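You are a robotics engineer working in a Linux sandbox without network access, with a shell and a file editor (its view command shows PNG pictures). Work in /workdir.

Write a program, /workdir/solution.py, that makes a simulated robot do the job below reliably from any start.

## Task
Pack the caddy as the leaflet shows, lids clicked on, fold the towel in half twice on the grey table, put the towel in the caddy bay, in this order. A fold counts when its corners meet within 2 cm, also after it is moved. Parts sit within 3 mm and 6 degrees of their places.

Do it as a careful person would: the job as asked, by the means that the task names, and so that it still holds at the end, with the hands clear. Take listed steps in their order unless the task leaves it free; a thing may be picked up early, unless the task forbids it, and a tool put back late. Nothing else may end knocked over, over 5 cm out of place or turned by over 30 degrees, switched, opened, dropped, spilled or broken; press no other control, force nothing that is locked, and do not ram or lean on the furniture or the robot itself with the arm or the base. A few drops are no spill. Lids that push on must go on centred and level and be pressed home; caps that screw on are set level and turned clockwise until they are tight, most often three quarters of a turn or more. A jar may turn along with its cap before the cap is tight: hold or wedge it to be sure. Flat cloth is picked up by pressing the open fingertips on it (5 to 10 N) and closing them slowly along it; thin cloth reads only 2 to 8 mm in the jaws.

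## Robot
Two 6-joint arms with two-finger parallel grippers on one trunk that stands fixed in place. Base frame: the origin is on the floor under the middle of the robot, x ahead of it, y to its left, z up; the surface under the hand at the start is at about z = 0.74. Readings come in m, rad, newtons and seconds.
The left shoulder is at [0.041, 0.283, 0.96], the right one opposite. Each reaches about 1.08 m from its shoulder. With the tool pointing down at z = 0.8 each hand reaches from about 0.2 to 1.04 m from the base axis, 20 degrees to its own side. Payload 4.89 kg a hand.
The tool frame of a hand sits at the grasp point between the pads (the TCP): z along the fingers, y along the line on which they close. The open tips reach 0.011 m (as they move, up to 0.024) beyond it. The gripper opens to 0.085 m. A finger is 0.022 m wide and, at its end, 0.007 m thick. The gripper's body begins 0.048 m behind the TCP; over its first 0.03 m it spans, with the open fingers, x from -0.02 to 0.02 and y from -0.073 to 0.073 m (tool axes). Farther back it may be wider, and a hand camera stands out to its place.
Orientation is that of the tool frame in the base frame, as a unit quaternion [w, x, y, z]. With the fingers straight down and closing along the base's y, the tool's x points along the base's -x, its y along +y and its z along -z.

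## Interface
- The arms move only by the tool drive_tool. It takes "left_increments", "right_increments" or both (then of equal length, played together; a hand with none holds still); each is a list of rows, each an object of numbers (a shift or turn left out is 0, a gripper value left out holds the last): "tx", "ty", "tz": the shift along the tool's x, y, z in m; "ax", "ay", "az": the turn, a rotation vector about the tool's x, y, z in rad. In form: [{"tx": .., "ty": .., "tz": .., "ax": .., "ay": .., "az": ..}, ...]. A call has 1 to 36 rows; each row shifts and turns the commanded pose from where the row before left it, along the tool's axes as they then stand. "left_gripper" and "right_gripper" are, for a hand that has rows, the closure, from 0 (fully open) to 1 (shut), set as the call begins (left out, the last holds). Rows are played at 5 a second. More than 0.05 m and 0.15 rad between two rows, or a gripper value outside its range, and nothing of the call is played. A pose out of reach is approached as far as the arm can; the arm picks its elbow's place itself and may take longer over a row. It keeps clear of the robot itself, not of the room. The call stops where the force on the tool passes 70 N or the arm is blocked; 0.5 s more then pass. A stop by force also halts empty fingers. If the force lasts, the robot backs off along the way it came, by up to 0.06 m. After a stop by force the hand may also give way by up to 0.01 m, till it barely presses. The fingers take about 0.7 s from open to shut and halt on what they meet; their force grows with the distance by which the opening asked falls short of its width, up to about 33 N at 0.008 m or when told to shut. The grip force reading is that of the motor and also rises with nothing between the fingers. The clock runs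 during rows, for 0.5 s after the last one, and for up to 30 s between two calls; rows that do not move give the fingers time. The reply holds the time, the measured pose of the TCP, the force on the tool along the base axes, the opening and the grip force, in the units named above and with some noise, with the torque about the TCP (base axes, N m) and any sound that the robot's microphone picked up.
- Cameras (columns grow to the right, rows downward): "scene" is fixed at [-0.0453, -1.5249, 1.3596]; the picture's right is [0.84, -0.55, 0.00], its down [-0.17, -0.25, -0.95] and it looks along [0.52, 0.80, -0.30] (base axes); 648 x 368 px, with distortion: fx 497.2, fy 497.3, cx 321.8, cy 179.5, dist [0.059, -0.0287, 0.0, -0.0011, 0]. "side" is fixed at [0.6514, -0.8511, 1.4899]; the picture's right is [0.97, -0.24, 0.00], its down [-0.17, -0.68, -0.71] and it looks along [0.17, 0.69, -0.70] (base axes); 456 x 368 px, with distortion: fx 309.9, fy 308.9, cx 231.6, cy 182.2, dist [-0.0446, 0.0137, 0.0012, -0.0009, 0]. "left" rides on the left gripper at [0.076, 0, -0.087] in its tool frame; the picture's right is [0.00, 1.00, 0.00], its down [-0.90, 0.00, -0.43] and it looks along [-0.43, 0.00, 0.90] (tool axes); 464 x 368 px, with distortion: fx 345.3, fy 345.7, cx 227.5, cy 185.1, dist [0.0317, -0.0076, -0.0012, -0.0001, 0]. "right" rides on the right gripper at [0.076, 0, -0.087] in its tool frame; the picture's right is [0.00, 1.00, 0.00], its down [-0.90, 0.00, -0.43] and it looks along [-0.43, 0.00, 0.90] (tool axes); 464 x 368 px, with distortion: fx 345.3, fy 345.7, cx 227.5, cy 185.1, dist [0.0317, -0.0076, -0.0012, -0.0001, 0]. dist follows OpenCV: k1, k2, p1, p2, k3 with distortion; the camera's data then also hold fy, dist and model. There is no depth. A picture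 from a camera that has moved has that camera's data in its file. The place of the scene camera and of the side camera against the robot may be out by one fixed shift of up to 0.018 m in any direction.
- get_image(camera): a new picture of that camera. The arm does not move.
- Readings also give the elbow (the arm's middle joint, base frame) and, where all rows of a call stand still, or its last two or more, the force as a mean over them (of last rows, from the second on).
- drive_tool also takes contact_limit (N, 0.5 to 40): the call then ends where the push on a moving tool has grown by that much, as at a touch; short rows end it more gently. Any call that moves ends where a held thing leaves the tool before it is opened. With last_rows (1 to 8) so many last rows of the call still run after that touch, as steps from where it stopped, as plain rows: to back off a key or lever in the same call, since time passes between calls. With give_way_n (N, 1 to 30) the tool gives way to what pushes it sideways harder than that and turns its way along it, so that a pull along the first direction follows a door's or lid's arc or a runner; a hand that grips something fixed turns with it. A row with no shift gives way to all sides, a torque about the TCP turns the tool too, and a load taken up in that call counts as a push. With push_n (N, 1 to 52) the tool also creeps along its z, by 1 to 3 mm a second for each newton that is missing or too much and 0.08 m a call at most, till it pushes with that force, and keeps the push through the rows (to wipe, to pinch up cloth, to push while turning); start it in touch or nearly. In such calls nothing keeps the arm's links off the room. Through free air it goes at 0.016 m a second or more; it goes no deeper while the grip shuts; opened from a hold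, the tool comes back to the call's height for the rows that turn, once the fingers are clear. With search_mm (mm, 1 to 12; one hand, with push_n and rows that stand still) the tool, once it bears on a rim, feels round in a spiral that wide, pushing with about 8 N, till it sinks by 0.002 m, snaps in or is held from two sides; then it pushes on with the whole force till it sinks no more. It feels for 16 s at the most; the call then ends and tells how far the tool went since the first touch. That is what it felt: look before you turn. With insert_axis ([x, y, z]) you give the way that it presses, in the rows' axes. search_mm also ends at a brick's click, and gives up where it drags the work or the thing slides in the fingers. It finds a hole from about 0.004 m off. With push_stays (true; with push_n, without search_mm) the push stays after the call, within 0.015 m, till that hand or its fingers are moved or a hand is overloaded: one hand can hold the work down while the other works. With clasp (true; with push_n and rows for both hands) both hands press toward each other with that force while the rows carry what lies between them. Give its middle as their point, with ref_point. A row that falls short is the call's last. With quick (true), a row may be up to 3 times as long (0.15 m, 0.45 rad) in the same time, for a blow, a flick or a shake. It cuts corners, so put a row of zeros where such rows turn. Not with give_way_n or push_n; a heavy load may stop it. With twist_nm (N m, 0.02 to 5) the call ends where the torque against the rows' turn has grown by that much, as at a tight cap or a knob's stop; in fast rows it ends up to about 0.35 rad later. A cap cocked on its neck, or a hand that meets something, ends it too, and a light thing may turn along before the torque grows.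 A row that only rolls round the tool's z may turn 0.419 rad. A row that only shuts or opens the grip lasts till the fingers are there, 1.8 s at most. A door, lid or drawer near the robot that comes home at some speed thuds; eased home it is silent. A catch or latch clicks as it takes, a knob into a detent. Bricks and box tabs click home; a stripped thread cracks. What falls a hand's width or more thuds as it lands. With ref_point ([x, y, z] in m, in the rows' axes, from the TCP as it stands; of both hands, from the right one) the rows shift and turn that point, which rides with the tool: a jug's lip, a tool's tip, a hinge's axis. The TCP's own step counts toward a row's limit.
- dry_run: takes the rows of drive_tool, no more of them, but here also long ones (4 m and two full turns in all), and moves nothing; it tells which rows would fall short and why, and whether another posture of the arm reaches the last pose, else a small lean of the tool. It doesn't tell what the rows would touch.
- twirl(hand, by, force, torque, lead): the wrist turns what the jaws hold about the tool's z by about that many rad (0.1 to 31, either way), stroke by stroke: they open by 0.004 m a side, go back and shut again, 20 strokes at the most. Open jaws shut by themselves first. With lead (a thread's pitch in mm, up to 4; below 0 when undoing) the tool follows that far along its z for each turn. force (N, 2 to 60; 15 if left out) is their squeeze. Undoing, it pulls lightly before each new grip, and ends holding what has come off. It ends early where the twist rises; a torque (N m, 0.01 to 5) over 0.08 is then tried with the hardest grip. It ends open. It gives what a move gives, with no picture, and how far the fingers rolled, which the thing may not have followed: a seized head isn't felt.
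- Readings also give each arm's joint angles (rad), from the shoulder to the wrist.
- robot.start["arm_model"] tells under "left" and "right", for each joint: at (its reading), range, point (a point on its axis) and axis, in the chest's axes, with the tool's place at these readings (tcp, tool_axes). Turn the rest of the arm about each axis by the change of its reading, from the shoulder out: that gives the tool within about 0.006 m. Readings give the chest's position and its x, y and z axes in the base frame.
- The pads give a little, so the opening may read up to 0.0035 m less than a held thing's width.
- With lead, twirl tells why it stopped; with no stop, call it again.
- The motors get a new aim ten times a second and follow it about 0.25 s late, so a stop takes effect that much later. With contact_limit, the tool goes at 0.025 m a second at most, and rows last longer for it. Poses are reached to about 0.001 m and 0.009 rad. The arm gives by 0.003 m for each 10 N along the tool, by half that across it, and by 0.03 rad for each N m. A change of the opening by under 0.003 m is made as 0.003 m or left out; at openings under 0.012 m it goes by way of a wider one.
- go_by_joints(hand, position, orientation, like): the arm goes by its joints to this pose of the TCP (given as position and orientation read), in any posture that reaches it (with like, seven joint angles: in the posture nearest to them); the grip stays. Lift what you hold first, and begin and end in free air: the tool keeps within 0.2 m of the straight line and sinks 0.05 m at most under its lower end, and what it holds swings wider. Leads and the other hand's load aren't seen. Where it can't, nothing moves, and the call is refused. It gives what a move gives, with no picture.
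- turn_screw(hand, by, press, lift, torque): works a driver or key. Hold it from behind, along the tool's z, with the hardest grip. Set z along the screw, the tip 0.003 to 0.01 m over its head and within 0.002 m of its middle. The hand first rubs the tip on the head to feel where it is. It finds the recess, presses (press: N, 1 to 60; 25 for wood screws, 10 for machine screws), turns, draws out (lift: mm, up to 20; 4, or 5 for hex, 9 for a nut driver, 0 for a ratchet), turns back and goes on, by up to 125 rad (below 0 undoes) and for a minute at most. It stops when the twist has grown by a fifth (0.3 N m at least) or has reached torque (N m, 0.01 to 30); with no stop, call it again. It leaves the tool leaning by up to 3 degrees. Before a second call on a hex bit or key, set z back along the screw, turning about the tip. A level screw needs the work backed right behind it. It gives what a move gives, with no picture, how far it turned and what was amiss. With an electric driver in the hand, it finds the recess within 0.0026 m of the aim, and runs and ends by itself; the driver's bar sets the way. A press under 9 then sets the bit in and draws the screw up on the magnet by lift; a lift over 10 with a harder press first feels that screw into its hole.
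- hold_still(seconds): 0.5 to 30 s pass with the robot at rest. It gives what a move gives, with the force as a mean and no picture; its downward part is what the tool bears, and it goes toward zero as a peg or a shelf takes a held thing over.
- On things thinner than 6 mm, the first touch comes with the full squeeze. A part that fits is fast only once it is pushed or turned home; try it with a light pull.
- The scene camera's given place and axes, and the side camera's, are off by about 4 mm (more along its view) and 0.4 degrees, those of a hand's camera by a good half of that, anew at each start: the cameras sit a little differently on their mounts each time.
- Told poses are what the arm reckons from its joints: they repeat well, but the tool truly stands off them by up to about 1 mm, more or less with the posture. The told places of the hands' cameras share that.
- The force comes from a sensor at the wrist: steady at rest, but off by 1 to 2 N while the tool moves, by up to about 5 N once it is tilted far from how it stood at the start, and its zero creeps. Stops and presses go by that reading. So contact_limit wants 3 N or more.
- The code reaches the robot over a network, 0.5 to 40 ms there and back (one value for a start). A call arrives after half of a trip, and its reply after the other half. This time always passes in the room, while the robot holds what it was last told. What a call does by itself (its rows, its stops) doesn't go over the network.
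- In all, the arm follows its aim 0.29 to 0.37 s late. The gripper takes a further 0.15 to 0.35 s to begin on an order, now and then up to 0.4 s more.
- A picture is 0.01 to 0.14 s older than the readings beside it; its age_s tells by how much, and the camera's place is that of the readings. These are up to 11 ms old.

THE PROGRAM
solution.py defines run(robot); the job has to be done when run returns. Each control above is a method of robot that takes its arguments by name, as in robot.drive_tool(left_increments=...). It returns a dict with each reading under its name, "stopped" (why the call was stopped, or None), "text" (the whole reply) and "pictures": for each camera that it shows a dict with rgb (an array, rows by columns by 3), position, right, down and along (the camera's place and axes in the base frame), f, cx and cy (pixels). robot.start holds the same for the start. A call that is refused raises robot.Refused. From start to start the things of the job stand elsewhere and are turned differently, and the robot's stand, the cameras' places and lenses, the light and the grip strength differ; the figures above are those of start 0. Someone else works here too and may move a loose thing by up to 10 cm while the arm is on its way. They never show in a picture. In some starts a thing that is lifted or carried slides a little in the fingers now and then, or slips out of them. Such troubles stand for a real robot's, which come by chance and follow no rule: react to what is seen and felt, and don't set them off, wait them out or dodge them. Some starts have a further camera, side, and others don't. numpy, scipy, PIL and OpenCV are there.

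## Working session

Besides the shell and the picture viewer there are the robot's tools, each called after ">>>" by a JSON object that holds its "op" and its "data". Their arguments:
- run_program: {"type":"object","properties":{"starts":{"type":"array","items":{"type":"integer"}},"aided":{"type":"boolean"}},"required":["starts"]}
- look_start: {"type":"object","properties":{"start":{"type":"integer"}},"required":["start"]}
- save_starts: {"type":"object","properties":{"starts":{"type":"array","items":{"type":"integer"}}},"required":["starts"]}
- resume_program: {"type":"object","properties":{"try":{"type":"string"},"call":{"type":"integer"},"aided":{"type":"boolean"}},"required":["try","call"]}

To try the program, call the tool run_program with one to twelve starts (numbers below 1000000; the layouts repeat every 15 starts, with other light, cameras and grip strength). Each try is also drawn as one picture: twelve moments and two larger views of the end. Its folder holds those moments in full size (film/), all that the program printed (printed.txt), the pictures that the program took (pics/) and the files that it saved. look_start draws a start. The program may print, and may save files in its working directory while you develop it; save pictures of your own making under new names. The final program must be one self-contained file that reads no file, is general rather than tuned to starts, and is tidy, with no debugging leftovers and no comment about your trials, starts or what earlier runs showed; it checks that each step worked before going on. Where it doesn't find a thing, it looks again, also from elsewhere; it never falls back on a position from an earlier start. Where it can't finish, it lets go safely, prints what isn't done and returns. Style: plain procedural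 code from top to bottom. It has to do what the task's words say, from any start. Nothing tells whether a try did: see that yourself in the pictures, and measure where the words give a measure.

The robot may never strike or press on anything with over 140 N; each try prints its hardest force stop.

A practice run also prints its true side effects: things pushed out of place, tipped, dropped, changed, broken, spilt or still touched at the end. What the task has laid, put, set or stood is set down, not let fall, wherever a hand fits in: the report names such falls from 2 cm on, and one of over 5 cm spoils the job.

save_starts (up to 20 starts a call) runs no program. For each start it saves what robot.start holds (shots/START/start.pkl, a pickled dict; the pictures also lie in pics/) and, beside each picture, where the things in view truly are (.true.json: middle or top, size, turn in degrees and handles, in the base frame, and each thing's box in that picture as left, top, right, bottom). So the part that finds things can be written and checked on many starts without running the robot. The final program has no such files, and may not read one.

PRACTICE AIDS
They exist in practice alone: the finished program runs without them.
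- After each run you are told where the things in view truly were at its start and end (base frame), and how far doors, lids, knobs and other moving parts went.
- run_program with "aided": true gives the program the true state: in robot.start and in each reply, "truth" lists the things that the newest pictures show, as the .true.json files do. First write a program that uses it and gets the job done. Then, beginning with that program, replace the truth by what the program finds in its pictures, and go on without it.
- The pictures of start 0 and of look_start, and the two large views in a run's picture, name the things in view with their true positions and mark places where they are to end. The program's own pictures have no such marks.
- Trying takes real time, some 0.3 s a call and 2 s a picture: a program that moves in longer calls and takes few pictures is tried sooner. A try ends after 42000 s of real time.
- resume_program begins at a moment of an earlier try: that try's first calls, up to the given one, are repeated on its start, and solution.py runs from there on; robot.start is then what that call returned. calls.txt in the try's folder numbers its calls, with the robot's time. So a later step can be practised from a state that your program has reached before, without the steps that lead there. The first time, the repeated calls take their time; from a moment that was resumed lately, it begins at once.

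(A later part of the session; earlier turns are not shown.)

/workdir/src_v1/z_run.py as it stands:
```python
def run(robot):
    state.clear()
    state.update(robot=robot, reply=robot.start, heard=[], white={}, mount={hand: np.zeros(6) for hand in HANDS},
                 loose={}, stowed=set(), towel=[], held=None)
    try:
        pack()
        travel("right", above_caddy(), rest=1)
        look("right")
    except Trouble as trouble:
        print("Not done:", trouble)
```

```bash
cd /workdir && sed -n 1,330p src/d_pack.py
```

```text
# ---------------------------------------------------------------- keeping clear

def slot(y):
    """The place of a divider in the caddy's row."""
    return np.array([*placed(state["caddy"], (ROW_X, y)), state["caddy"][2]])


def filled_slots():
    return [slot(y) for y in state["filled"]]


def obstacles(without=None):
    """What stands on the table, as rounded upright blocks: x, y, heading, half sides, rounding, top."""
    caddy, rack, leaflet = state["caddy"], state["rack"], state["leaflet"]
    parts = [(-0.0945, 0.0, 0.002, 0.1375, BAY_TOP), (0.0, 0.136, 0.096, 0.002, BAY_TOP),
             (0.0, -0.136, 0.096, 0.002, BAY_TOP), (*POCKET, 0.039, 0.03, TABLE + 0.0125)]
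    for side in (-1, 1):
        parts += [(ROW_X + side * 0.034, 0.0, 0.002, 0.1375, ROW_TOP), (ROW_X, side * 0.136, 0.0355, 0.002, ROW_TOP)]
    blocks = [(*placed(caddy, part[:2]), caddy[2], *part[2:4], 0.0, part[4]) for part in parts]
    blocks += [(*place, 0.028, 0.0015, 0.0, CADDY_FLOOR + DIVIDER_HEIGHT) for place in state["racked"] + filled_slots()]
    blocks.append((*rack, 0.02, 0.047, 0.0, RACK_TOP))
    blocks += [(*placed(leaflet, (0.1 + behind, 0.0)), leaflet[2], 0.1, 0.25, 0.0, TABLE + height)
               for behind, height in ((0.0, 0.03), (0.02, 0.1), (0.05, 0.3))]
    blocks += [(*place, *SIZES[thing[0]][:3], ground(place) + SIZES[thing[0]][3])
               for thing, place in state["loose"].items() if thing != without]
    for kind, colour in state["stowed"]:
        if kind in ("bottle", "lid"):
            radius, top = (0.028, CADDY_FLOOR + BOTTLE_HEIGHT) if kind == "bottle" else (0.02, LID_SEAT + SPOUT_TOP)
            blocks.append((*compartment(colour), 0.0, 0.0, radius, top))
    blocks += [(*point, 0.0, 0.0, 0.0, 0.02, TABLE + 0.05) for point in state["towel"]]
    return np.array(blocks)


def beside(blocks, points):
    """How far each point is from each block, seen from above."""
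    offsets = points[..., None, :2] - blocks[:, :2]
    sides = np.stack([(offsets * heading(blocks[:, 2] + turn).T).sum(-1) for turn in (0.0, np.pi / 2)], -1)
    return length(np.maximum(np.abs(sides) - blocks[:, 3:5], 0.0)) - blocks[:, 5]


def off_table(points):
    """How far points are above the table or before its edge."""
    return np.maximum(points[:, 2] - TABLE, state["edge"] - points[:, 0])


def hand_balls(opening):
    """The hand as balls (x, y, z, radius) in the tool frame; the last eight are the fingertips."""
    tip = tip_reach(opening)
    balls = [(0.0, 0.0, -0.09, 0.042), (0.0, 0.0, -0.14, 0.045), (0.0, 0.0, -0.19, 0.05), (0.0, 0.0, -0.242, 0.06),
             (0.082, 0.0, -0.095, 0.028), (0.045, 0.0, -0.115, 0.02)]
    for side in (-1, 1):
        balls += [(0.0, side * 0.05, -0.063, 0.023), (0.0, side * (opening / 4 + 0.031), -0.036, 0.017),
                  (0.0, side * (opening / 2 + 0.01), tip - 0.032, 0.013)]
    balls += [(x, side * (opening / 2 + 0.0035), tip - z, 0.005) for side in (-1, 1) for x in (-0.007, 0.007)
              for z in (0.004, 0.016)]
    return np.array(balls)


def clearance(blocks, hand, pose, opening):
    """The least room between the hand with its wrist and the things or the table."""
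    balls = hand_balls(opening)
    points = np.vstack([wrist_joints(hand, pose)[1:], pose[:3] + balls[:, :3] @ tool_axes(pose).T])
    radii = np.array([0.06, 0.06, *balls[:, 3]])
    level, above = beside(blocks, points), points[:, 2:] - blocks[:, 6]
    apart = np.where((level > 0) & (above > 0), np.hypot(level, above), np.maximum(level, above)).min(1)
    return min((apart - radii).min(), (off_table(points) - radii)[:-8].min())


def least_heights(poses, margin):
    """How high the TCP has to be at each pose to pass over everything, also if the load sags in the fingers."""
    held = state["held"]
    blocks, own = obstacles(held["thing"]), hand_balls(held["width"])[:-4]
    blocks, balls = blocks[beside(blocks, poses).min(0) < 0.25], np.vstack([own, held["load"]])
    offsets = balls[:, :3] @ np.swapaxes(tool_axes(poses), 1, 2)
    near = beside(blocks, poses[:, None, :3] + offsets) < balls[:, 3:] + margin
    under = np.r_[own[:, 3] - 0.015, np.zeros(len(held["load"]))] - offsets[..., 2]
    return (np.where(near, blocks[:, 6] + 0.03, 0.0).max(-1, initial=TABLE + 0.021) + under).max(-1)


def grips(hand, width):
    """Whether the fingers have halted on something of this width."""
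    return max(width - 0.006, 0.0005) < reading(hand, "opening") < width + 0.006


def carry(goal):
    """Take what a hand holds to a pose: low over the table, and round the things rather than over them."""
    hand = state["held"]["hand"]
    start = pose_of(hand)

    def poses_at(points):
        gone, left = length(points - start[:2]), length(points - goal[:2])
        poses = start + np.outer(gone / (gone + left + 1e-9), goal - start)
        poses[:, :2] = points
        return poses

    grid = plan_grid((start + goal) / 2, *(np.abs(goal - start)[:2] / 2 + 0.16), 0.01)
    points = grid.reshape(-1, 2)
    heights = np.concatenate([least_heights(poses_at(line), 0.02) for line in grid])
    too_far = length(points - PAN_AXIS[hand][:2]) - length(np.array([start, goal])[:, :2] - PAN_AXIS[hand][:2]).max()
    toll = 40 * (heights - heights.min()) + 100 * np.maximum(too_far, 0) + 100 * np.maximum(0.66 - points[:, 0], 0)
    first, last = (np.argmin(length(points - pose[:2])) for pose in (start, goal))
    links = cKDTree(points).query_pairs(0.015, output_type="ndarray").T
    costs = length(points[links[0]] - points[links[1]]) * (1 + toll[links].mean(0))
    onward = dijkstra(coo_matrix((costs, links), shape=(len(points),) * 2), False, last, True)[1]
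    way = [first]
    while way[-1] != last:
        way.append(onward[way[-1]])
    way = np.array([start[:2]] * 3 + list(points[way[1:-1]]) + [goal[:2]] * 3)
    poses = poses_at(np.vstack([start[:2], uniform_filter1d(way, 5, axis=0, mode="nearest")[1:-1], goal[:2]]))
    heights = maximum_filter1d(least_heights(poses, 0.008), 3)
    heights[-1] = max(heights[-1], goal[2])
    apart = length(poses[:, None, :2] - poses[:, :2])
    poses[:, 2] = (heights - 2 * apart).max(1)
    step = 0.016 if state["held"]["thing"][0] == "bottle" else 0.03
    move(hand, *(within_reach(hand, pose, 0.004) for pose in [*poses[:-1:2], poses[-1]]), step=step, rest=1)
    if not grips(hand, state["held"]["width"]):
        note_slip()


def travel(hand, goal, height=0.96, **options):
    """Take an empty hand to a pose by way of a height at which it clears everything."""
    here = pose_of(hand)
    ways = [within_reach(hand, at_height(pose, height)) for pose in (here, goal) if pose[2] < height - 0.005]
    move(hand, *ways, goal, **options)


def overview_pose(hand):
    return pose_at((0.62, 0.30, 1.2), -35 * DEGREE, 5 * DEGREE) if hand == "left" else pose_at((0.7, -0.4, 1.2))


# ---------------------------------------------------------------- taking stock

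def lookouts():
    """Poses from which the right hand's camera sees the table, part by part."""
    return [pose_at((x, y, z), yaw * DEGREE, tilt * DEGREE) for x, y, z, yaw, tilt in (
        (0.70, -0.45, 1.2, 0, 0), (0.74, -0.16, 1.18, 0, 10), (0.72, -0.66, 1.18, 0, 5), (0.84, -0.3, 1.1, 20, 10),
        (0.66, -0.08, 1.15, 35, 10), (0.92, -0.45, 1.05, -90, 0), (0.92, -0.45, 1.05, 90, 0), (0.6, -0.35, 1.25, 0, -10))]


def view_from(pose):
    travel("right", within_reach("right", pose), rest=2, opening=FULL_OPENING)
    return look("right")


def search_for(name, finder, first=()):
    """Look from one pose after another until the finder makes out its thing."""
    for pose in [*first, *lookouts()]:
        found = finder(view_from(pose))
        if found is not None:
            return found
    raise Trouble(f"can't find the {name}")


def above_caddy(yaw=0.0):
    middle = placed(state["caddy"], (0.04, -0.01))
    return pose_at((*(middle - 0.04 * heading(yaw)), 1.1), yaw)


def calibrate():
    """See the caddy from three sides and from close by, and learn from it how the right camera sits."""
    views = []
    for pose in (above_caddy(np.pi / 2), above_caddy(), above_caddy(-np.pi / 2),
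                 pose_at((*placed(state["caddy"], (0.1, 0.0)), 0.97), -np.pi / 2),
                 pose_at((*placed(state["caddy"], (0.1, 0.0)), 0.97), state["caddy"][2])):
        move("right", pose, rest=2)
        views.append(look("right"))
    place, _, share = fit(views, caddy_shape(), "blue", state["caddy"], (12, 6, 3, 2), "xyhm")
    if share < 0.6:
        state["mount"]["right"] = np.zeros(6)
        raise Trouble("the views of the caddy don't agree")
    state["caddy"] = place
    state["edge"] = np.mean([find_table_edge(view) for view in (views[0], views[2])])


def track_caddy(view):
    """Make sure, as far as a view shows it, that the caddy stands where it was; a good view measures it anew."""
    view = caddy_only(view)
    view["clear"] = view["clear"] * (cv2.GaussianBlur(view["grey"], (0, 0), 3) > 30)
    shown = len(outline(view, caddy_shape(), state["caddy"])[0])
    place, _, share = fit([view], caddy_shape(), "blue", state["caddy"], (8, 4, 2.5))
    note("track", place - state["caddy"], shown, share)
    if shown > 30 and share < 0.25:
        raise Trouble("the caddy isn't where it was seen")
    if shown > 45 and share > 0.75:
        state["caddy"] = place


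def refind_caddy():
    state["caddy"] = search_for("caddy", find_caddy, [above_caddy()])


def locate(things):
    """Look over the table until the things are seen, noting all that lies about; gives those that were."""
    views, seen = [look("left")], set()
    towel = find_towel(views[0], 0.025)
    if towel is not None:
        state["towel"] = towel
    for pose in lookouts()[1:]:
        views = [view_from(pose), *views[-2:]]
        for thing in [*BOTTLES, *LIDS, WATCH]:
            if thing not in state["stowed"] | seen and thing not in state["fallen"]:
                place = find_watch(views[0]) if thing == WATCH else find_round(views, *thing)
                if place is not None:
                    state["loose"][thing] = place
                    seen.add(thing)
        if seen.issuperset(things) and state["stowed"].union(state["loose"]).issuperset([*BOTTLES, *LIDS, WATCH]):
            break
    return [thing for thing in things if thing in seen]


# ---------------------------------------------------------------- dividers

def holding_divider(place, above=0.0):
    """The pose of the hand that holds an upright divider by its faces."""
    tilt = state["held"]["tilt"] if state["held"] else 15 * DEGREE
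    return tips_at((*place[:2], CADDY_FLOOR + DIVIDER_HEIGHT - DIVIDER_GRIP + above), place[2], tilt, 0.003)


def racked_dividers():
    rack = state["rack"]
    side_view = pose_at((*placed(rack, (-0.02, 0.0)), 0.94), rack[2] - np.pi / 2)
    return find_dividers(view_from(side_view), rack)


def pick_divider(place):
    """Take a divider out of the rack and lift it clear of the others; False if it doesn't stand right in its groove."""
    grasp = holding_divider(place)
    move("right", within_reach("right", at_height(grasp, 0.94)), raised(grasp, 0.04), opening=0.02, rest=1)
    again, _, share = fit([look("right")], divider_shape(CADDY_FLOOR), "light", place, (4, 2.5), "y")
    if share < 0.35 or length(again[:2] - place[:2]) > 0.002:
        state["fallen"][DIVIDER] = place
        return False
    if feel("right", grasp, 6.0):
        raise Trouble("the fingers met something over the rack")
    settle("right", grasp)
    if not 0.0005 < set_jaws("right", 0.0) < 0.006:
        set_jaws("right", 0.02)
        raise Trouble("missed the divider")
    state["held"] = {"hand": "right", "thing": DIVIDER, "opening": 0.016, "tilt": 15 * DEGREE, "groove": place}
    move("right", raised(grasp, 0.03), within_reach("right", raised(grasp, 0.088), 0.004), step=0.02)
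    return True


def lower_divider(seat, rim):
    """Feel the held divider into the slot at a place, whose rim has this height, and let it go there."""
    entry = rim - CADDY_FLOOR
    for aside in ((0, 0), (-2, 0), (2, 0), (-4, 0), (4, 0), (0, -1.7), (0, 1.7), (-6, 0), (6, 0)):
        place = (*placed(seat, np.array(aside) / 1000), seat[2])
        move("right", at_height(pose_of("right"), holding_divider(place, entry + 0.008)[2]),
             holding_divider(place, entry + 0.008), rest=1)
        settle("right", holding_divider(place, entry + 0.008))
        feel("right", holding_divider(place, entry - 0.012), 6.0, 0.002)
        note("divider at", aside, (pose_of("right") - holding_divider(seat, entry))[:3] * 1000, reading("right", "force"))
        if pose_of("right")[2] < holding_divider(place, entry - 0.0045)[2]:
            break
    else:
        raise Trouble("the divider doesn't enter its slot")
    feel("right", holding_divider(place, -0.006), 10.0, 0.005)
    if pose_of("right")[2] > holding_divider(seat, 0.0015)[2]:
        wait(["right"], 10, push_n=20, insert_axis=[float(value) for value in -tool_axes(pose_of("right"))[2]])
    short = pose_of("right")[2] - holding_divider(seat)[2]
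    note("divider short", short, reading("right", "force"))
    if short > entry - 0.012:
        raise Trouble("the divider sticks in its slot")
    release()
    move("right", at_height(pose_of("right"), 0.87))
    return short


def press_divider(seat):
    """Press a divider home with the shut fingers on its top; True if it is down."""
    top = tips_at((*seat[:2], CADDY_FLOOR + DIVIDER_HEIGHT), seat[2], 0.0, 0.0)
    move("right", raised(top, 0.06), opening=0.0, rest=3)
    feel("right", raised(top, -0.006), 8.0, 0.004)
    note("divider top", pose_of("right")[2] - top[2])
    for push in (20, 35):
        if pose_of("right")[2] > top[2] + 0.0015:
            wait(["right"], 10, push_n=push)
    down = pose_of("right")[2] < top[2] + 0.002
    move("right", raised(top, 0.06))
    return down


# ---------------------------------------------------------------- picking up and setting down

def in_tool(pose, lie):
    """A lie as seen from the tool frame of a pose: the grip."""
    return np.linalg.inv(lie_of(tool_axes(pose), pose[:3])) @ lie


def tilt_in(grip):
    """The tilt of a hand with this grip when the thing is upright."""
    return np.arctan2(-grip[0, 2], -grip[2, 2])


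def grasp_for(thing, place, yaw, tilt):
    """The pose that grasps a thing, the opening to come with and the width to be found."""
    point = place[:2]
    if thing[0] == "bottle":
        width = LID_WIDTH if ("lid", thing[1]) in state["stowed"] else NECK
        opening = 0.06
        ahead, z = 0.009 * np.sin(tilt), 0.127 + 0.009 * np.sin(tilt) ** 2
    elif thing[0] == "lid":
        opening, width = 0.066, LID_WIDTH
        ahead, z = 0.012 * np.sin(tilt), 0.003 + 0.011 * abs(np.sin(tilt))
    else:
        across = abs(wrapped(yaw - place[2], np.pi)) < np.pi / 4
        opening, width = (0.066, WATCH_WIDTH) if across else (0.078, WATCH_LENGTH)
        ahead, z = 0.0, 0.003 + 0.011 * abs(np.sin(tilt)) if across or tilt else 0.0145
    return tips_at((*(point + ahead * heading(yaw)), ground(place) + z), yaw, tilt, width), opening, width


def plan_grasp(thing):
    """The cost, hand, yaw and tilt of the best grasp on a thing, and whether it can go into the caddy so."""
    place, blocks, plans = state["loose"][thing], obstacles(thing), []
    for hand in HANDS:
        outward = outward_yaw(hand, place)
        if thing == WATCH:
            ways = [(wrapped(place[2] + k * np.pi / 2), tilt) for k in range(4) for tilt in range(-48, 49, 8)]
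        else:
            ways = [(outward + turn * DEGREE, tilt) for turn in range(-90, 91, 15)
                    for tilt in (0, 8, 16, 24, 32, 40, 44, 48, 52, 56, 60)]
            ways += [(outward + turn * DEGREE, -tilt) for turn in (-155, 155) for tilt in range(24, 61, 4)]
        for yaw, tilt in ways:
            pose, opening, width = grasp_for(thing, place, yaw, tilt * DEGREE)
            spare = min(spare_reach(hand, pose), spare_reach(hand, backed(pose, 0.045)))
            if spare < 0.005 or abs(yaw) > 170 * DEGREE:
                continue
            room = min(clearance(blocks, hand, backed(pose, back), opening) for back in (0.0, 0.025, 0.05))
            direct = hand == "right" and (0 <= tilt <= 40 if thing[0] == "bottle" else tilt == 0 and width != WATCH_WIDTH)
```

```bash
cd /workdir && sed -n 331,630p src/d_pack.py
```

```text
            cost = (abs(tilt) + 10 * abs(yaw - outward) + 100 * (not direct) + 2000 * max(0.0, 0.016 - spare)
                    + 3000 * max(0.0, 0.015 - room) + 40000 * max(0.0, 0.004 - room))
            plans.append((cost, hand, yaw, tilt * DEGREE, direct))
    return min(plans, default=(np.inf, None, 0.0, 0.0, False))


def sight(view, thing):
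    """A thing's place from close by, or None if it isn't about where it was."""
    place = state["loose"][thing]
    if thing == WATCH:
        fitted, _, share = fit([view], display_shape(ground(place)), "light", place, (12, 6, 2.5))
        found = find_watch(view, ground(place))
        return found if share < 0.7 or found is not None and length((found - fitted)[:2]) < 0.03 else fitted
    fitted, _, share = fit([view], round_part(thing[0], ground(place)), thing[1], place, (24, 10, 4, 2.5),
                           "xy" if view["hand"] == "right" else "xyz")
    return fitted if share > 0.22 else find_round([view], *thing)


def take_hold(hand, thing, lie, grasp, opening, width):
    """Come up to a thing from close by and grip it."""
    move(hand, backed(grasp, 0.035), opening=opening)
    if feel(hand, grasp, 5.0, 0.005) and length((pose_of(hand) - grasp)[:3]) > 0.003:
        move(hand, backed(grasp, 0.045))
        raise Trouble(f"the fingers met something at the {name_of(thing)}")
    settle(hand, grasp)
    set_jaws(hand, width - 0.008)
    if not grips(hand, width):
        set_jaws(hand, opening)
        move(hand, backed(grasp, 0.045))
        raise Trouble(f"missed the {name_of(thing)}")
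    grip = in_tool(grasp, lie)
    corners = lying_points(grip, corners_of(thing[0]))
    load = np.vstack([corners, (corners + grip[:3, 3]) / 2])[::1 + (len(corners) > 20)]
    state["held"] = {"hand": hand, "thing": thing, "width": width, "opening": opening, "grip": grip, "tilt": tilt_in(grip),
                     "load": np.c_[load, np.full(len(load), 0.003)]}


def upright_lie(thing, place):
    return lie_of(Rotation.from_euler("z", place[2]).as_matrix(), (*place[:2], ground(place) + MIDDLE[thing[0]]))


def close_on(hand, thing, place, yaw, tilt, opening=None):
    """Grip a thing that stands at a place."""
    grasp, usual, width = grasp_for(thing, place, yaw, tilt)
    take_hold(hand, thing, upright_lie(thing, place), grasp, opening or usual, width)
    state["held"]["turn"] = wrapped(yaw - place[2])


def make_way(hand):
    """Take the other hand out of this one's way."""
    other = HANDS[hand == "left"]
    if length((pose_of(other) - overview_pose(other))[:3]) > 0.01:
        travel(other, overview_pose(other))


def pick(thing):
    """Grasp a thing; True if it can go into the caddy in that grip."""
    for _ in range(4):
        _, hand, yaw, tilt, direct = plan_grasp(thing)
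        if hand is None:
            raise Trouble(f"the {name_of(thing)} is out of reach")
        make_way(hand)
        travel(hand, backed(grasp_for(thing, state["loose"][thing], yaw, tilt)[0], 0.045), opening=0.08, rest=1)
        place = sight(look(hand), thing)
        if place is None:
            raise Trouble(f"the {name_of(thing)} isn't where it was seen")
        change, state["loose"][thing] = place - state["loose"][thing], place
        if length(change[:2]) < 0.012 and abs(wrapped(change[2])) < 0.15:
            close_on(hand, thing, place, yaw + wrapped(change[2]), tilt)
            return direct
    raise Trouble(f"the {name_of(thing)} doesn't stay in place")


def release(opening=None):
    held, state["held"] = state["held"], None
    set_jaws(held["hand"], opening or held["opening"])
    state["loose"].pop(held["thing"], None)
    state["fallen"].pop(held["thing"], None)


def lowering(thing, grip, opening):
    """The pose that sets a gripped thing on the table at the origin, as nearly upright as the hand can lean there.

    A divider is laid flat. Also gives the angle by which the thing is still off.
    """
    up = POINTING_DOWN @ (grip[:3, 1] * np.copysign(1, -grip[2, 1]) if thing == DIVIDER else grip[:3, 2])
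    needed = np.arctan2(length(up[:2]), up[2])
    balls, corners = hand_balls(opening), lying_points(grip, corners_of(thing[0]))
    for lean in np.arange(min(needed, 70 * DEGREE), -1e-6, -4 * DEGREE):
        pose = np.array([0.0, 0.0, 0.0, *(lean * unit(up[:2])), 0.0])
        axes = tool_axes(pose)
        lows = balls[:, :3] @ axes[2] - balls[:, 3]
        lowest = min((corners @ axes[2]).min(), lows[-8:].min())
        if lows[:-8].min() > lowest + 0.002:
            break
    return shifted(pose, (*(-axes[:2] @ grip[:3, 3]), TABLE - lowest)), needed - lean


def free_places(thing, lie, flat):
    """Places to set down a thing that has this lie at heading zero, those with the most room first.

    A flat divider goes to the table's edge with its top standing out, where it can be taken by its faces.
    """
    hand = state["held"]["hand"]
    here, turns = pose_of(hand), np.array([0, 30, -30, 60, -60, 90, -90, 120, -120]) * DEGREE
    spots = plan_grid((0.78, state["rack"][1] + 0.15), 0.1, 0.45, 0.01).reshape(-1, 2)
    if thing == DIVIDER and flat:
        spots = np.array([(state["edge"] + 0.008, y) for y in np.arange(-0.02, 0.2, 0.01)])
        yaw = np.clip(wrapped(np.pi - bearing(lie[:, 2]) - 0.5) + 0.5, -170 * DEGREE, 170 * DEGREE)
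    room = np.minimum(beside(obstacles(thing), spots).min(1), 0.085)
    cost = 0.05 * (length(spots - state["caddy"][:2]) + np.abs(length(spots - here[:2]) - 0.08)) - room
    for spot in spots[np.argsort(cost)[:400]]:
        outward = outward_yaw(hand, spot)
        for turned in [yaw] if thing == DIVIDER and flat else [here[5] + outward - outward_yaw(hand, here), *(outward + turns)]:
            yield np.array([*spot, np.clip(turned, -170 * DEGREE, 170 * DEGREE)])


def put_down():
    """Set what a hand holds on a free spot where the right hand can take it again."""
    hand, thing, grip, opening = (state["held"][key] for key in ("hand", "thing", "grip", "opening"))
    blocks, (low, off) = obstacles(thing), lowering(thing, grip, opening)
    lie = lie_of(tool_axes(low), low[:3]) @ grip
    blocks[:, 6] += 0.014
    for place in free_places(thing, lie, off < 0.1):
        pose = np.array([*placed(place, low[:3]), *placed((0.0, 0.0, place[2]), low[3:5]), place[2]])
        pose = raised(pose, ground(place) - TABLE)
        if (spare_reach("right", pose_at((*place[:2], lie[2, 3] + 0.1))) > 0.025
                and min(spare_reach(hand, raised(pose, up)) for up in (0.0, 0.1)) > 0.01
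                and min(clearance(blocks, hand, backed(pose, back), opening) for back in (0.0, 0.05)) > 0.001):
            break
    else:
        raise Trouble("no free spot on the table")
    carry(raised(pose, 0.012))
    feel(hand, raised(pose, -0.015), 4.0)
    doubtful = thing in state["fallen"]
    release()
    state["fallen" if doubtful else "loose"][thing] = np.array([*place[:2], wrapped(place[2] + bearing(lie[:, 0])) * (thing == WATCH)])
    move(hand, backed(pose_of(hand), 0.05), step=0.02)


def fetch(thing):
    """End with the thing in the right hand, in a grip that suits the caddy."""
    for _ in range(3):
        if pick(thing):
            return
        put_down()
    raise Trouble(f"no good grip on the {name_of(thing)}")


# ---------------------------------------------------------------- bottles, lids and stopwatch

def bottle_offset(view, colour):
    """How far a bottle stands from the middle of its compartment."""
    shape = bottle_shape(CADDY_FLOOR)[-4:]
    if ("lid", colour) in state["stowed"]:
        shape = bottle_shape(CADDY_FLOOR)[7:-2] + lid_shape(LID_SEAT)
    place, _, share = fit([view], shape, colour, compartment(colour), (14, 5, 2.5), "xy")
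    note("bottle off", colour, relative(compartment(colour), place), share)
    return relative(compartment(colour), place) * (share > 0.25)


def shift_bottle(colour, off, aim, yaw, tilt):
    """Slide a bottle that stands off the middle of its compartment to where it is aimed."""
    thing = ("bottle", colour)
    close_on("right", thing, compartment(colour, off), yaw, tilt, 0.062 if ("lid", colour) in state["stowed"] else 0.056)
    goal = grasp_for(thing, compartment(colour, aim), yaw, tilt)[0]
    move("right", raised(pose_of("right"), 0.0015), raised(goal, 0.0015), rest=1)
    settle("right", raised(goal, 0.0015))
    feel("right", raised(goal, -0.004), 4.0, 0.002)
    release()
    move("right", backed(goal, 0.045), rest=1)


def stow_bottle(colour):
    thing = ("bottle", colour)
    fetch(thing)
    tilt = state["held"]["tilt"]

    def standing(above=0.0):
        return raised(grasp_for(thing, compartment(colour), state["caddy"][2], tilt)[0], above)

    carry(standing(0.088))
    track_caddy(look("right"))
    move("right", standing(0.086))
    feel("right", standing(-0.008), 4.0, 0.005)
    note("bottle short", pose_of("right")[2] - standing()[2], reading("right", "force"))
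    if pose_of("right")[2] > standing(0.015)[2]:
        move("right", standing(0.088), step=0.02)
        raise Trouble("the bottle doesn't go into its compartment")
    release(0.054)
    state["stowed"].add(thing)
    move("right", backed(standing(), 0.045), rest=1)
    off = state["mouth"][colour] = bottle_offset(look("right"), colour)
    if length(off) > 0.0022:
        shift_bottle(colour, off, -0.3 * off, state["caddy"][2], tilt)
        state["mouth"][colour] = bottle_offset(look("right"), colour)


def centre_bottles():
    """Measure the closed bottles against the caddy, and slide those that have strayed to the middle."""
    aims = {}
    for last in (False, False, False, True):
        view = view_from(above_caddy())
        track_caddy(view)
        offsets = {colour: bottle_offset(view, colour) for colour in COLOURS}
        strayed = [colour for colour in COLOURS if length(offsets[colour]) > 0.0017]
        if last or not strayed:
            return
        for colour in strayed:
            aims[colour] = aims[colour] - 0.7 * offsets[colour] if colour in aims else np.zeros(2)
            yaw = state["caddy"][2] - np.pi / 2
            move("right", raised(grasp_for(("bottle", colour), compartment(colour), yaw, 0.0)[0], 0.07))
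            shift_bottle(colour, offsets[colour], aims[colour], yaw, 0.0)


def press_lid(mouth):
    """Press a lid home with a fingertip on either side of its spout."""
    top = tips_at((*mouth[:2], LID_SEAT + LID_HEIGHT), mouth[2], 0.0, 0.024)
    move("right", raised(top, 0.01))
    set_jaws("right", 0.024)
    feel("right", raised(top, -0.006), 5.0, 0.002)
    note("lid top", pose_of("right")[2] - top[2], reading("right", "force"))
    for push in (25, 40, 52, 52):
        if "snap" not in state["heard"]:
            wait(["right"], 8, push_n=push)
            note("lid press", push, pose_of("right")[2] - top[2], reading("right", "force"))
    home = "snap" in state["heard"] or pose_of("right")[2] < top[2] + 0.0008
    follow({"right": [raised(top, 0.03)]}, openings={"right": 0.03})
    move("right", raised(top, 0.035))
    return home


def click_lid(colour):
    thing = ("lid", colour)
    fetch(thing)

    def on_bottle(above=0.0):
        mouth = compartment(colour, state["mouth"][colour])
        return raised(grasp_for(thing, mouth, mouth[2], 0.0)[0], BOTTLE_HEIGHT + above)

    carry(on_bottle(0.02))
    track_caddy(look("right"))
    move("right", on_bottle(0.008), rest=1)
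    settle("right", on_bottle(0.008))
    state["heard"] = ""
    feel("right", on_bottle(-0.018), 6.0, 0.002)
    note("lid touch", pose_of("right")[2] - on_bottle()[2], reading("right", "force"))
    wait(["right"], 6, push_n=16)
    note("lid push", pose_of("right")[2] - on_bottle()[2], reading("right", "force"))
    if not on_bottle(-0.022)[2] < pose_of("right")[2] < on_bottle(-0.005)[2]:
        move("right", on_bottle(0.02), step=0.01)
        raise Trouble("the lid doesn't go onto its bottle")
    release(0.054)
    state["stowed"].add(thing)
    if "snap" not in state["heard"] and not press_lid(compartment(colour, state["mouth"][colour])):
        print("Not done: no click from the", name_of(thing))


def stow_watch():
    fetch(WATCH)
    turn = state["held"]["turn"]

    def pocket(aside=0.0):
        return np.array([*placed(state["caddy"], np.add(POCKET, (0.0, aside))), state["caddy"][2]])

    def lying(above=0.0, aside=0.0):
        return raised(grasp_for(WATCH, pocket(aside), pocket()[2] + turn, 0.0)[0], above)

    carry(lying(0.05, -0.006))
    meant, foot = pocket(-0.006), CADDY_FLOOR + pose_of("right")[2] - lying()[2]
    place, _, share = fit([look("right")], display_shape(foot), "light", meant, (12, 6, 2.5))
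    note("watch in hand", place - meant, share)
    off = np.array([*(meant - place)[:2], 0.0, 0.0, 0.0, meant[2] - place[2]]) * (share > 0.6)
    if not feel("right", lying(0.016, -0.006) + off, 4.0):
        for aside in (0.0, -0.0015, 0.0015):
            move("right", lying(0.016, aside) + off, rest=1)
            settle("right", lying(0.016, aside) + off)
            feel("right", lying(-0.006, aside) + off, 4.0, 0.003)
            note("watch short", aside, pose_of("right")[2] - lying()[2], reading("right", "force"))
            if pose_of("right")[2] < lying(0.004)[2]:
                break
    if pose_of("right")[2] > lying(0.006)[2]:
        move("right", lying(0.05, -0.006), step=0.02)
        raise Trouble("the stopwatch doesn't go into its pocket")
    release()
    move("right", lying(0.06), rest=1)
    state["loose"][WATCH] = pocket()
    place = sight(look("right"), WATCH)
    track_caddy(view_from(above_caddy()))
    note("watch off", None if place is None else place - pocket())
    if place is None or length((place - pocket())[:2]) > 0.0025 or abs(wrapped(place[2] - pocket()[2])) > 5 * DEGREE:
        state["fallen"][WATCH] = pocket()
        raise Trouble("the stopwatch doesn't lie right in its pocket")
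    state["stowed"].add(WATCH)
```

```bash
cd /workdir && cat src/d2_rescue.py src/d3_steps.py src/z_run.py
```

```text
# ---------------------------------------------------------------- finding what has fallen

def ridges_of(kind):
    """Points along the edges of a thing's hull, each with the normals of the two faces that meet there."""
    hull, ridges = ConvexHull(corners_of(kind)), []
    spacing = np.ptp(hull.points, axis=0).max() / 6
    for face, (corners, neighbours) in enumerate(zip(hull.simplices, hull.neighbors)):
        for k, other in enumerate(neighbours):
            normals = hull.equations[[face, other], :3]
            if face < other and normals[0] @ normals[1] < 0.999:
                a, b = hull.points[np.delete(corners, k)]
                count = int(length(b - a) / spacing + 0.6)
                ridges += [(a + (b - a) * (step + 0.5) / count, *normals) for step in range(count)]
    return np.moveaxis(np.array(ridges), 1, 0)


def looks_like(view, thing):
    """The masks of what surely has a thing's colour, and of what may have it."""
    if thing[1] in COLOURS:
        return painted(view, thing[1]), painted(view, thing[1], True)
    _, saturation, value = cv2.split(view["hsv"])
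    plain = (saturation < 0.25) & (view["clear"] > 0)
    light = value / np.percentile(value[plain], 60)
    if thing == DIVIDER:
        return plain & (light > 1.2), plain & (light > 0.45)
    return plain & (light < 0.6), (light < 0.92) & (painted(view, "blue") == 0)


def past_known(view):
    """The view without the bottles and dividers that are known to stand in it."""
    divider = corners_of("divider") * (1.04, 1.8, 1.03) + (0.0, 0.0, CADDY_FLOOR + DIVIDER_HEIGHT / 2)
    return past(past_bottles(view), [placed(place, divider) for place in state["racked"] + filled_slots()])


def outline_match(views, ridges, lies, blur):
    """For each lie, the share of the outline that has the thing's colour inside and another one outside."""
    points, *normals = ridges
    scores, counts = np.zeros((2, len(lies)))
    for view in views:
        eyes = ((camera(view)[0] - lies[:, :3, 3])[:, None] @ lies[:, :3, :3])[:, 0]
        first, second = (eyes @ normal.T - (points * normal).sum(1) for normal in normals)
        which, ridge = np.nonzero(first * second < 0)
        outward = unit(normals[0][ridge] * np.abs(second[which, ridge, None]) + normals[1][ridge] * np.abs(first[which, ridge, None]))
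        sides = []
        for way in (-blur, blur):
            spots = np.einsum("nij,nj->ni", lies[which, :3, :3], points[ridge] + way * outward) + lies[which, :3, 3]
            columns, rows = np.clip(project(view, spots) + 0.5, 0, np.subtract(view["size"], 1)).astype(int).T
            sides.append(view["looks"][rows, columns])
        inner, outer = sides
        match = inner[:, 3] * np.maximum(np.tanh(length(inner[:, :3] - outer[:, :3]) / 0.3) * (1 - 0.3 * outer[:, 3]), 0.1)
        shown = inner[:, 4] * outer[:, 4]
        scores += np.bincount(which, match * shown + 0.03 * (1 - shown), len(lies))
        counts += np.bincount(which, shown + 0.1 * (1 - shown), len(lies))
    return scores / counts


def likely_middles(views, thing, around, reach, random):
    """Points around a spot of the table, drawn where the views agree on a thing's colour and nothing known stands."""
    grid = table_grid(0.008).reshape(-1, 2)
    grid = grid[(length(grid - around[:2]) < reach) & ~under_leaflet(grid) & (grid[:, 0] > state["edge"])]
    blocks = obstacles(thing)
    tops = np.where(beside(blocks, grid) < 0.045, blocks[:, 6], TABLE).max(1)
    tops += corners_of(thing[0]).max() + 0.005
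    points = np.concatenate([np.c_[grid, np.full(len(grid), z)][z < tops] for z in TABLE + np.arange(0.002, 0.2, 0.01)])
    points = points[np.all((beside(blocks, points) > 0.006) | (points[:, 2:] > blocks[:, 6]), axis=1)]
    votes, shown = np.zeros((2, len(points)))
    for view in views:
        columns, rows = np.clip(project(view, points), 0, np.subtract(view["size"], 1)).astype(int).T
        pixels = np.moveaxis(np.indices(view["size"]), 0, -1).swapaxes(0, 1)
        clear = view["clear"] * ~under_leaflet(on_level(view, pixels, TABLE), 0.004)
        near = disc_mean(looks_like(view, thing)[0] * clear, 12)
        votes += (np.minimum(6 * near, 0.9 + 0.1 * near) * clear)[rows, columns]
        shown += clear[rows, columns]
    weights = (votes / (shown + 0.7)) ** 12 + 1e-30
    return random.choice(points, 30000, p=weights / weights.sum())


def top_signs(views, thing, lie):
    """How plainly the views show what marks a thing's top: a spout, a display or two bevelled corners."""
    if thing[0] == "bottle":
        return 0.0
    marks = {"lid": [(0.0, 0.0, 0.011)], "divider": [(-0.027, 0.0, 0.033), (0.027, 0.0, 0.033)],
             "stopwatch": [(DISPLAY_X + x, y, 0.01) for x in (-0.006, 0.006) for y in (-0.01, 0.0, 0.01)]}[thing[0]]
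    signs = 0.0
    for view in views:
        facing = unit(camera(view)[0] - lie[:3, 3]) @ lie[:3, :3]
        looks = sample(view["looks"], project(view, lying_points(lie, np.array([(0.0, 0.0, 0.0), *marks]))))
        if thing == DIVIDER:
            signs += abs(facing[1]) * (np.minimum(length(looks[1:, :3] - looks[0, :3]), 0.4) - 0.2) @ looks[1:, 4]
        elif facing[2] > 0.2:
            signs += 0.6 - looks[1:, 3].mean()
    return signs


def best_lie(views, thing, around, reach):
    """Search for the lie whose outline fits the views best; gives it and how well it fits."""
    random, ridges = np.random.default_rng(0), ridges_of(thing[0])
    views = [past_known(view) for view in views]
    for view in views:
        colours = np.log(cv2.GaussianBlur(view["rgb"], (0, 0), 0.8) + 8)
        view["looks"] = np.dstack([colours, looks_like(view, thing)[1], view["clear"]]).astype(np.float32)

    def scores_of(lies, blur):
        free = (lies[:, 2, :3] @ corners_of(thing[0]).T).min(1) + lies[:, 2, 3] > TABLE - 0.002 - blur
        return free * np.concatenate([outline_match(views, ridges, part, blur) for part in np.array_split(lies, len(lies) // 1000 + 1)])

    middles = likely_middles(views, thing, around, reach, random)
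    lies = lie_of(Rotation.from_quat(random.normal(size=(len(middles), 4))).as_matrix(), middles)
    scores = scores_of(lies, 0.007)
    for count, blur in ((400, 0.006), (150, 0.0045), (60, 0.003), (20, 0.002), (6, 0.0015), (3, 0.0012)):
        lies = lies[np.argsort(-scores)[:count]]
        if count <= 20:
            lies = np.array([max(lie, lie @ UPSIDE_DOWN, key=lambda way: top_signs(views, thing, way)) for lie in lies])
        tries = max(10, 1200 // count)
        for _ in range(5):
            trials = np.repeat(lies, tries, 0)
            sizes = blur * (np.arange(len(trials)) % tries > 0)[:, None] * random.uniform(0.2, 1.0, (len(trials), 1))
            turns, shifts = random.normal(size=(2, len(trials), 3)) * sizes
            trials = lie_of(Rotation.from_rotvec(35 * turns).as_matrix() @ trials[:, :3, :3], trials[:, :3, 3] + shifts)
            table = scores_of(trials, blur).reshape(count, tries)
            lies, scores = trials[np.arange(count) * tries + table.argmax(1)], table.max(1)
    return lies[np.argmax(scores)], scores.max()


def at_rest(thing, lie):
    """A lie put flat or on the ground if it nearly is, and for a round thing with its y axis level."""
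    lie, corners = lie.copy(), corners_of(thing[0])
    thin = np.argmin(corners.max(0))
    if thing[0] != "bottle" and lie[2, 3] < ground(lie[:, 3]) + corners[:, thin].max() + 0.006:
        lie[:3, :3] = Rotation.align_vectors((0.0, 0.0, lie[2, thin]), lie[:3, thin])[0].as_matrix() @ lie[:3, :3]
    elif thing[0] in ("bottle", "lid"):
        lie[:3, 1] = unit(np.cross((0.0, 0.0, 1.0), lie[:3, 2]))
        lie[:3, 0] = np.cross(lie[:3, 1], lie[:3, 2])
    gap = lying_points(lie, corners)[:, 2].min() - ground(lie[:, 3])
    lie[2, 3] -= gap * (gap < 0.006)
    return lie


def seen_upright(views, thing, lie):
    """The place of a bottle or the stopwatch if it is also seen to stand as usual about where its lie is."""
    places = []
    if thing[0] == "bottle":
        places = [find_round(views, *thing)]
    elif thing == WATCH and lie[2, 3] < ground(lie[:, 3]) + WATCH_HEIGHT:
        places = [find_watch(view, ground(lie[:, 3])) for view in views[1::2]]
    return next((place for place in places if place is not None and length(place[:2] - lie[:2, 3]) < 0.008), None)


def find_fallen(thing):
    """How a thing lies, seen from five sides: where it was lost, or else where the lookouts show it."""
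    point = state["fallen"].setdefault(thing, state["loose"].get(thing))
    state["loose"].pop(thing, None)
    make_way("right")
    for _ in range(4):
        if point is None:
            reach = {"divider": 0.2, "stopwatch": 0.35}.get(thing[0], 1.0)
            point = best_lie([view_from(pose) for pose in lookouts()[1:5]], thing, slot(0.0), reach)[0][:3, 3]
        sides = [tips_at((*point[:2], TABLE + 0.03), yaw * DEGREE, tilt * DEGREE, FULL_OPENING)
                 for yaw, tilt in ((-90, 20), (-60, -10), (0, 22), (60, -10), (90, 20))]
        views = [view_from(backed(pose, 0.21)) for pose in sides]
        lie, score = best_lie(views, thing, point, 0.12)
        place = seen_upright(views, thing, lie)
        if place is not None:
            return upright_lie(thing, place)
        note("lie", thing, round(score, 2), lie[:3, 3], "axes", lie[:3, 2], lie[:3, 1])
        if score > 0.54 and length(lie[:2, 3] - point[:2]) < 0.05:
            state["fallen"][thing] = lie[:3, 3]
            return at_rest(thing, lie)
        point = lie[:3, 3] if score > 0.54 else None
    state["fallen"][thing] = None
    raise Trouble(f"can't find the {name_of(thing)}")


# ---------------------------------------------------------------- picking up what has fallen

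def holds_on(kind):
    """Where the fingers can close on a thing: a point, a line and a width in its own frame, and the tips' depth."""
    x, y, z = np.eye(3)
    around = [np.array([*heading(angle * DEGREE), 0.0]) for angle in range(10, 180, 20)]
    if kind == "bottle":
        heights = ((0.066, NECK), (0.038, 0.056), (0.015, 0.052), (-0.015, 0.056), (-0.05, 0.056))
        return [(height * z, line, width, 0.008) for height, width in heights for line in around]
    if kind == "lid":
        return [(0 * z, line, LID_WIDTH, depth) for line in around for depth in (0.009, 0.004)]
    if kind == "stopwatch":
        holds = [(0.008 * x, y, WATCH_WIDTH), (0 * x, z, WATCH_HEIGHT), (0 * x, x, WATCH_LENGTH)]
        return [(*hold, depth) for hold in holds for depth in (0.007, 0.002)]
    return [((DIVIDER_HEIGHT / 2 - DIVIDER_GRIP) * z, y, 0.003, 0.0), (0 * z, y, 0.003, -0.016), (0 * z, y, 0.003, -0.026),
            (-0.005 * z, x, 0.063, 0.0015), (0 * z, z, DIVIDER_HEIGHT, 0.0015)]


def grasps_on(thing, lie):
    """The poses, openings and widths that grip a lying thing with the fingers off the ground and the palm off it."""
    half = np.abs(corners_of(thing[0])).max(0)
    for point, line, width, depth in holds_on(thing[0]):
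        opening, first = min(width + 0.014, FULL_OPENING), unit(np.cross(line, (0.0, 0.0, 1.0) if line[2] == 0 else (1.0, 0.0, 0.0)))
        ways = Rotation.from_rotvec(np.outer(np.arange(0, 360, 10) * DEGREE, line)).apply(first)
        for way in ways[(ways @ lie[2, :3] < 0.1) & (ways @ point < 0.008 * (length(point) < 0.01) + 1e-6)]:
            for closing in (line, -line):
                axes = lie[:3, :3] @ np.array([np.cross(closing, way), closing, way]).T
                pose = pose_from(lying_points(lie, point + (depth - tip_reach(width)) * way), axes)
                balls = hand_balls(width)
                points = pose[:3] + balls[:, :3] @ axes.T
                apart = length(np.maximum(np.abs((points - lie[:3, 3]) @ lie[:3, :3]) - half, 0.0)) - balls[:, 3]
                sunk = 0.0035 - off_table(points[-8:] - (0, 0, ground(pose) - TABLE)).min()
                if apart[:6].min() > 0 and sunk < 0.0025:
                    yield raised(pose, max(sunk, 0.0)), opening, width


def fits_slot(hand, grip, width):
    """Whether a divider can go into the row in this grip."""
    tips = lying_points(np.linalg.inv(grip), np.array([0.0, 0.0, tip_reach(width)]))
    return (hand == "right" and width < 0.01 and length(tips - (0.0, 0.0, DIVIDER_HEIGHT / 2 - DIVIDER_GRIP)) < 0.0005
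            and -11 * DEGREE < tilt_in(grip) < 41 * DEGREE)


def free_grasps(thing, grasps):
    """Those grasps for which a hand has the reach and the room, each with that hand and what it has to spare."""
    blocks = obstacles(thing)
    for pose, opening, width in grasps:
        for hand in ["right"] if thing == DIVIDER else HANDS:
            spare = min(spare_reach(hand, way) for way in (pose, backed(pose, 0.045), raised(pose, 0.05)))
            if spare > 0.005 and abs(pose[5]) < 170 * DEGREE:
                room = min(clearance(blocks, hand, backed(pose, back), opening) for back in (0.0, 0.025, 0.05))
                if room > 0.0005:
                    yield hand, pose, opening, width, spare, room


def plan_rescue(thing, lie):
    """The hand, pose, opening and width of the free grasp that brings a fallen thing nearest to upright, or None."""
    plans = []
    for hand, pose, opening, width, spare, room in free_grasps(thing, grasps_on(thing, lie)):
        grip, tilt = in_tool(pose, lie), length(pose[3:5])
        direct = thing == DIVIDER and fits_slot(hand, grip, width)
        if direct or tilt < 70 * DEGREE:
            low, off = lowering(thing, grip, opening)
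            topples = max(0.0, off - (3 if thing[0] == "bottle" else 45) * DEGREE)
            turns = abs(tilt_in(grip)) - 4.0 if direct else off + 4 * topples + length(low[3:5])
            cost = (turns + tilt + 0.25 * abs(pose[5] - outward_yaw(hand, pose)) + 0.2 * (hand == "left")
                    + 40 * max(0.0, 0.016 - spare) + 80 * max(0.0, 0.01 - room) + 0.5 * (width > 0.0635)
                    + 30 * (thing[0] != "bottle") * (grip[2, 3] - tip_reach(width))
                    + sum(length(pose - failed) < 0.3 for failed in state["failed"]))
            plans.append((cost, hand, pose, opening, width))
    return min(plans, key=lambda plan: plan[0])[1:] if plans else None


def plan_drag(thing, lie):
    """The shortest free way along the ground to where a thing can be gripped; else a way toward open space."""
    blocks, corners = obstacles(thing), lying_points(lie, corners_of(thing[0]))
    grasps = [grasp for grasp in grasps_on(thing, lie) if length(grasp[0][3:5]) < 25 * DEGREE]
    grasps, ways = grasps[::len(grasps) // 16 + 1], []
    for far, angle in product((0.02, 0.04, 0.06, 0.09, 0.12), range(0, 360, 20)):
        shift = np.array([*(far * heading(angle * DEGREE)), 0.0])
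        gaps = np.array([beside(blocks, corners + share * shift).min(1) for share in np.linspace(0.0, 1.0, 9)])
        if gaps[1:].min() > min(gaps[0].min(), 0.0) - 0.002 and (corners + shift)[:, 0].min() > state["edge"]:
            rooms = [grasp[-1] for grasp in free_grasps(thing, [(shifted(pose, shift), *rest) for pose, *rest in grasps])]
            if max(rooms, default=0.0) > 0.005:
                return shift
            ways.append((np.minimum(gaps[-1], 0.03).mean() - 0.1 * abs(lie[0, 3] + shift[0] - 0.78), shift))
    return max(ways, key=lambda way: way[0], default=(0.0, np.array([-0.02, 0.0, 0.0])))[1]


def drag(thing, lie):
    """Slide a thing that can't be gripped where it lies, with the shut fingers on its top."""
    blocks, shift, hand = obstacles(thing), plan_drag(thing, lie), "right" if lie[1, 3] < 0.1 else "left"
    poses = [cloth_pose(hand, lie[:, 3], lie[2, 3] - TABLE, yaw * DEGREE, opening=0.0) for yaw in range(-90, 91, 30)]
    pose = max(poses, key=lambda pose: min(clearance(blocks, hand, shifted(raised(pose, 0.01), way), 0.0)
                                           for way in (0 * shift, shift)))
    make_way(hand)
    travel(hand, raised(pose, 0.08), opening=0.0, rest=3)
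    if feel(hand, raised(pose, -0.004), 4.0):
        follow({hand: [shifted(pose_of(hand), shift)]}, step=0.005, push_n=4)
        state["fallen"][thing] = lie[:3, 3] + shift


def seize(thing, lie, plan):
    hand, grasp, opening, width = plan
    note("seize", plan, "off", lowering(thing, in_tool(grasp, lie), opening))
    make_way(hand)
    state["failed"].append(grasp)
    travel(hand, backed(grasp, 0.045), opening=opening, rest=1)
    take_hold(hand, thing, lie, grasp, opening, width)
    state["failed"].clear()


def stand_up(thing):
    """Find a bottle, a lid or the stopwatch, however it lies, and see to it that it stands upright."""
    for _ in range(5):
        lie = find_fallen(thing)
        if lie[2, 2] > np.cos(8 * DEGREE) and lie[2, 3] < ground(lie[:, 3]) + MIDDLE[thing[0]] + 0.005:
            del state["fallen"][thing]
            state["loose"][thing] = np.array([*lie[:2, 3], bearing(lie[:, 0]) * (thing == WATCH)])
            return
        plan = plan_rescue(thing, lie)
        if plan:
            seize(thing, lie, plan)
            put_down()
        else:
            drag(thing, lie)
    raise Trouble(f"can't stand the {name_of(thing)} up")


def straightened(lie):
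    """A leaning divider's lie once the fingers have swung it toward plumb about its upper edge."""
    corners, normal = lying_points(lie, corners_of("divider")), lie[:3, 1]
    top = corners[corners[:, 2] > corners[:, 2].max() - 0.01].mean(0)
    turn = Rotation.from_rotvec(np.clip(np.arcsin(normal[2]), -0.4, 0.4) * unit(np.cross((0.0, 0.0, 1.0), normal)))
    return lie_of(turn.as_matrix() @ lie[:3, :3], top + turn.apply(lie[:3, 3] - top))


def recover_divider():
    """Take a stray divider so that it can go into the row; False if those in the rack have to go first."""
    if not state["loose"]:
        locate([])
    for _ in range(6):
        lie = find_fallen(DIVIDER)
        plan = plan_rescue(DIVIDER, lie)
        if not plan and abs(lie[2, 1]) < 0.7:
            lie = straightened(lie)
            plan = plan_rescue(DIVIDER, lie)
        if plan:
            seize(DIVIDER, lie, plan)
            if fits_slot(*(state["held"][key] for key in ("hand", "grip", "width"))):
                return True
            put_down()
        elif state["racked"]:
            return False
        else:
            drag(DIVIDER, lie)
    raise Trouble("can't get a good grip on a stray divider")


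# ---------------------------------------------------------------- packing

def insert_divider(y):
    """Fill the slot at this y of the caddy's row."""
    state["racked"] = racked_dividers()
    if len(state["racked"] + state["filled"]) < 3 and DIVIDER not in state["fallen"]:
        state["rack"] = search_for("rack", find_rack)
        state["racked"] = racked_dividers()
    while True:
        stray = len(state["racked"] + state["filled"]) < 3 and recover_divider()
        if stray or pick_divider(state["racked"].pop(0)):
            break
    if stray:
        carry(holding_divider(slot(y), 0.088))
    move("right", holding_divider(slot(y), 0.088), holding_divider(slot(y), 0.072), step=0.025, rest=1)
    track_caddy(look("right"))
    if (lower_divider(slot(y), ROW_TOP) > 0.0015 or stray) and not press_divider(slot(y)):
        state["fallen"][DIVIDER] = slot(y)
        raise Trouble("the divider doesn't go home")
    state["filled"].append(y)


def stow_next(things):
    """Stow one of the things: one that has fallen, or else the one that is easiest to grasp."""
    things = [thing for thing in things if thing not in state["stowed"]]
    fallen = [thing for thing in things if thing in state["fallen"]]
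    seen = [] if fallen or not things else locate(things)
    if things and not seen:
        seen = (fallen or things)[:1]
        stand_up(seen[0])
    if seen:
        kind, colour = min(seen, key=lambda thing: plan_grasp(thing)[0])
        stow_watch() if kind == "stopwatch" else {"bottle": stow_bottle, "lid": click_lid}[kind](colour)


def let_go():
    """Put whatever a hand holds down in a safe place."""
    held = state["held"]
    try:
        if held and "groove" in held:
            move("right", at_height(pose_of("right"), holding_divider(held["groove"], 0.088)[2]),
                 within_reach("right", holding_divider(held["groove"], 0.088), 0.004), step=0.025)
            lower_divider(held["groove"], RACK_TOP)
        elif held and held["thing"] in state["stowed"]:
            release()
        elif held:
            put_down()
    except Trouble:
        if state["held"]:
            feel(held["hand"], at_height(pose_of(held["hand"]), TABLE + 0.02), 4.0)
            release()
            state["fallen"][held["thing"]] = tips_of(held["hand"])


def attempt(step, *arguments, tries=5):
    for _ in range(tries):
        try:
            return step(*arguments)
        except Trouble as trouble:
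            print("Trying again:", trouble)
            let_go()
            travel("left", overview_pose("left"))
            refind_caddy()
    raise Trouble("gave up after several tries")


def pack():
    move_hands({hand: [at_height(pose_of(hand), 1.1), overview_pose(hand)] for hand in HANDS},
               openings={hand: FULL_OPENING for hand in HANDS})
    state["caddy"] = search_for("caddy", find_caddy)
    attempt(calibrate)
    behind = pose_at((*placed(state["caddy"], (0.12, 0.02)), 1.05), 0.0, 15 * DEGREE)
    state["rack"] = search_for("rack", find_rack, [behind])
    reading_pose = pose_at((*placed(state["rack"], (-0.08, -0.06)), 1.03), 0.0, 30 * DEGREE)
    state["order"] = search_for("plan on the leaflet", read_leaflet,
                                [reading_pose, shifted(reading_pose, (0.04, -0.06, 0.0))])
    state["leaflet"] = search_for("leaflet", find_leaflet, [reading_pose, behind])
    for y in (-PITCH, 0.0, PITCH):
        attempt(insert_divider, y)
    state["racked"] = []
    for things in [BOTTLES] * 4 + [LIDS] * 4:
        attempt(stow_next, things)
    attempt(centre_bottles)
    attempt(stow_next, [WATCH])


def run(robot):
    state.clear()
    state.update(robot=robot, reply=robot.start, heard="", white={}, mount={hand: np.zeros(6) for hand in HANDS},
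                 racked=[], failed=[], filled=[], fallen={}, loose={}, stowed=set(), mouth={}, towel=[], held=None, pinching=set())
    try:
        pack()
        do_towel()
    except Trouble as trouble:
        print("Not done:", trouble)
```

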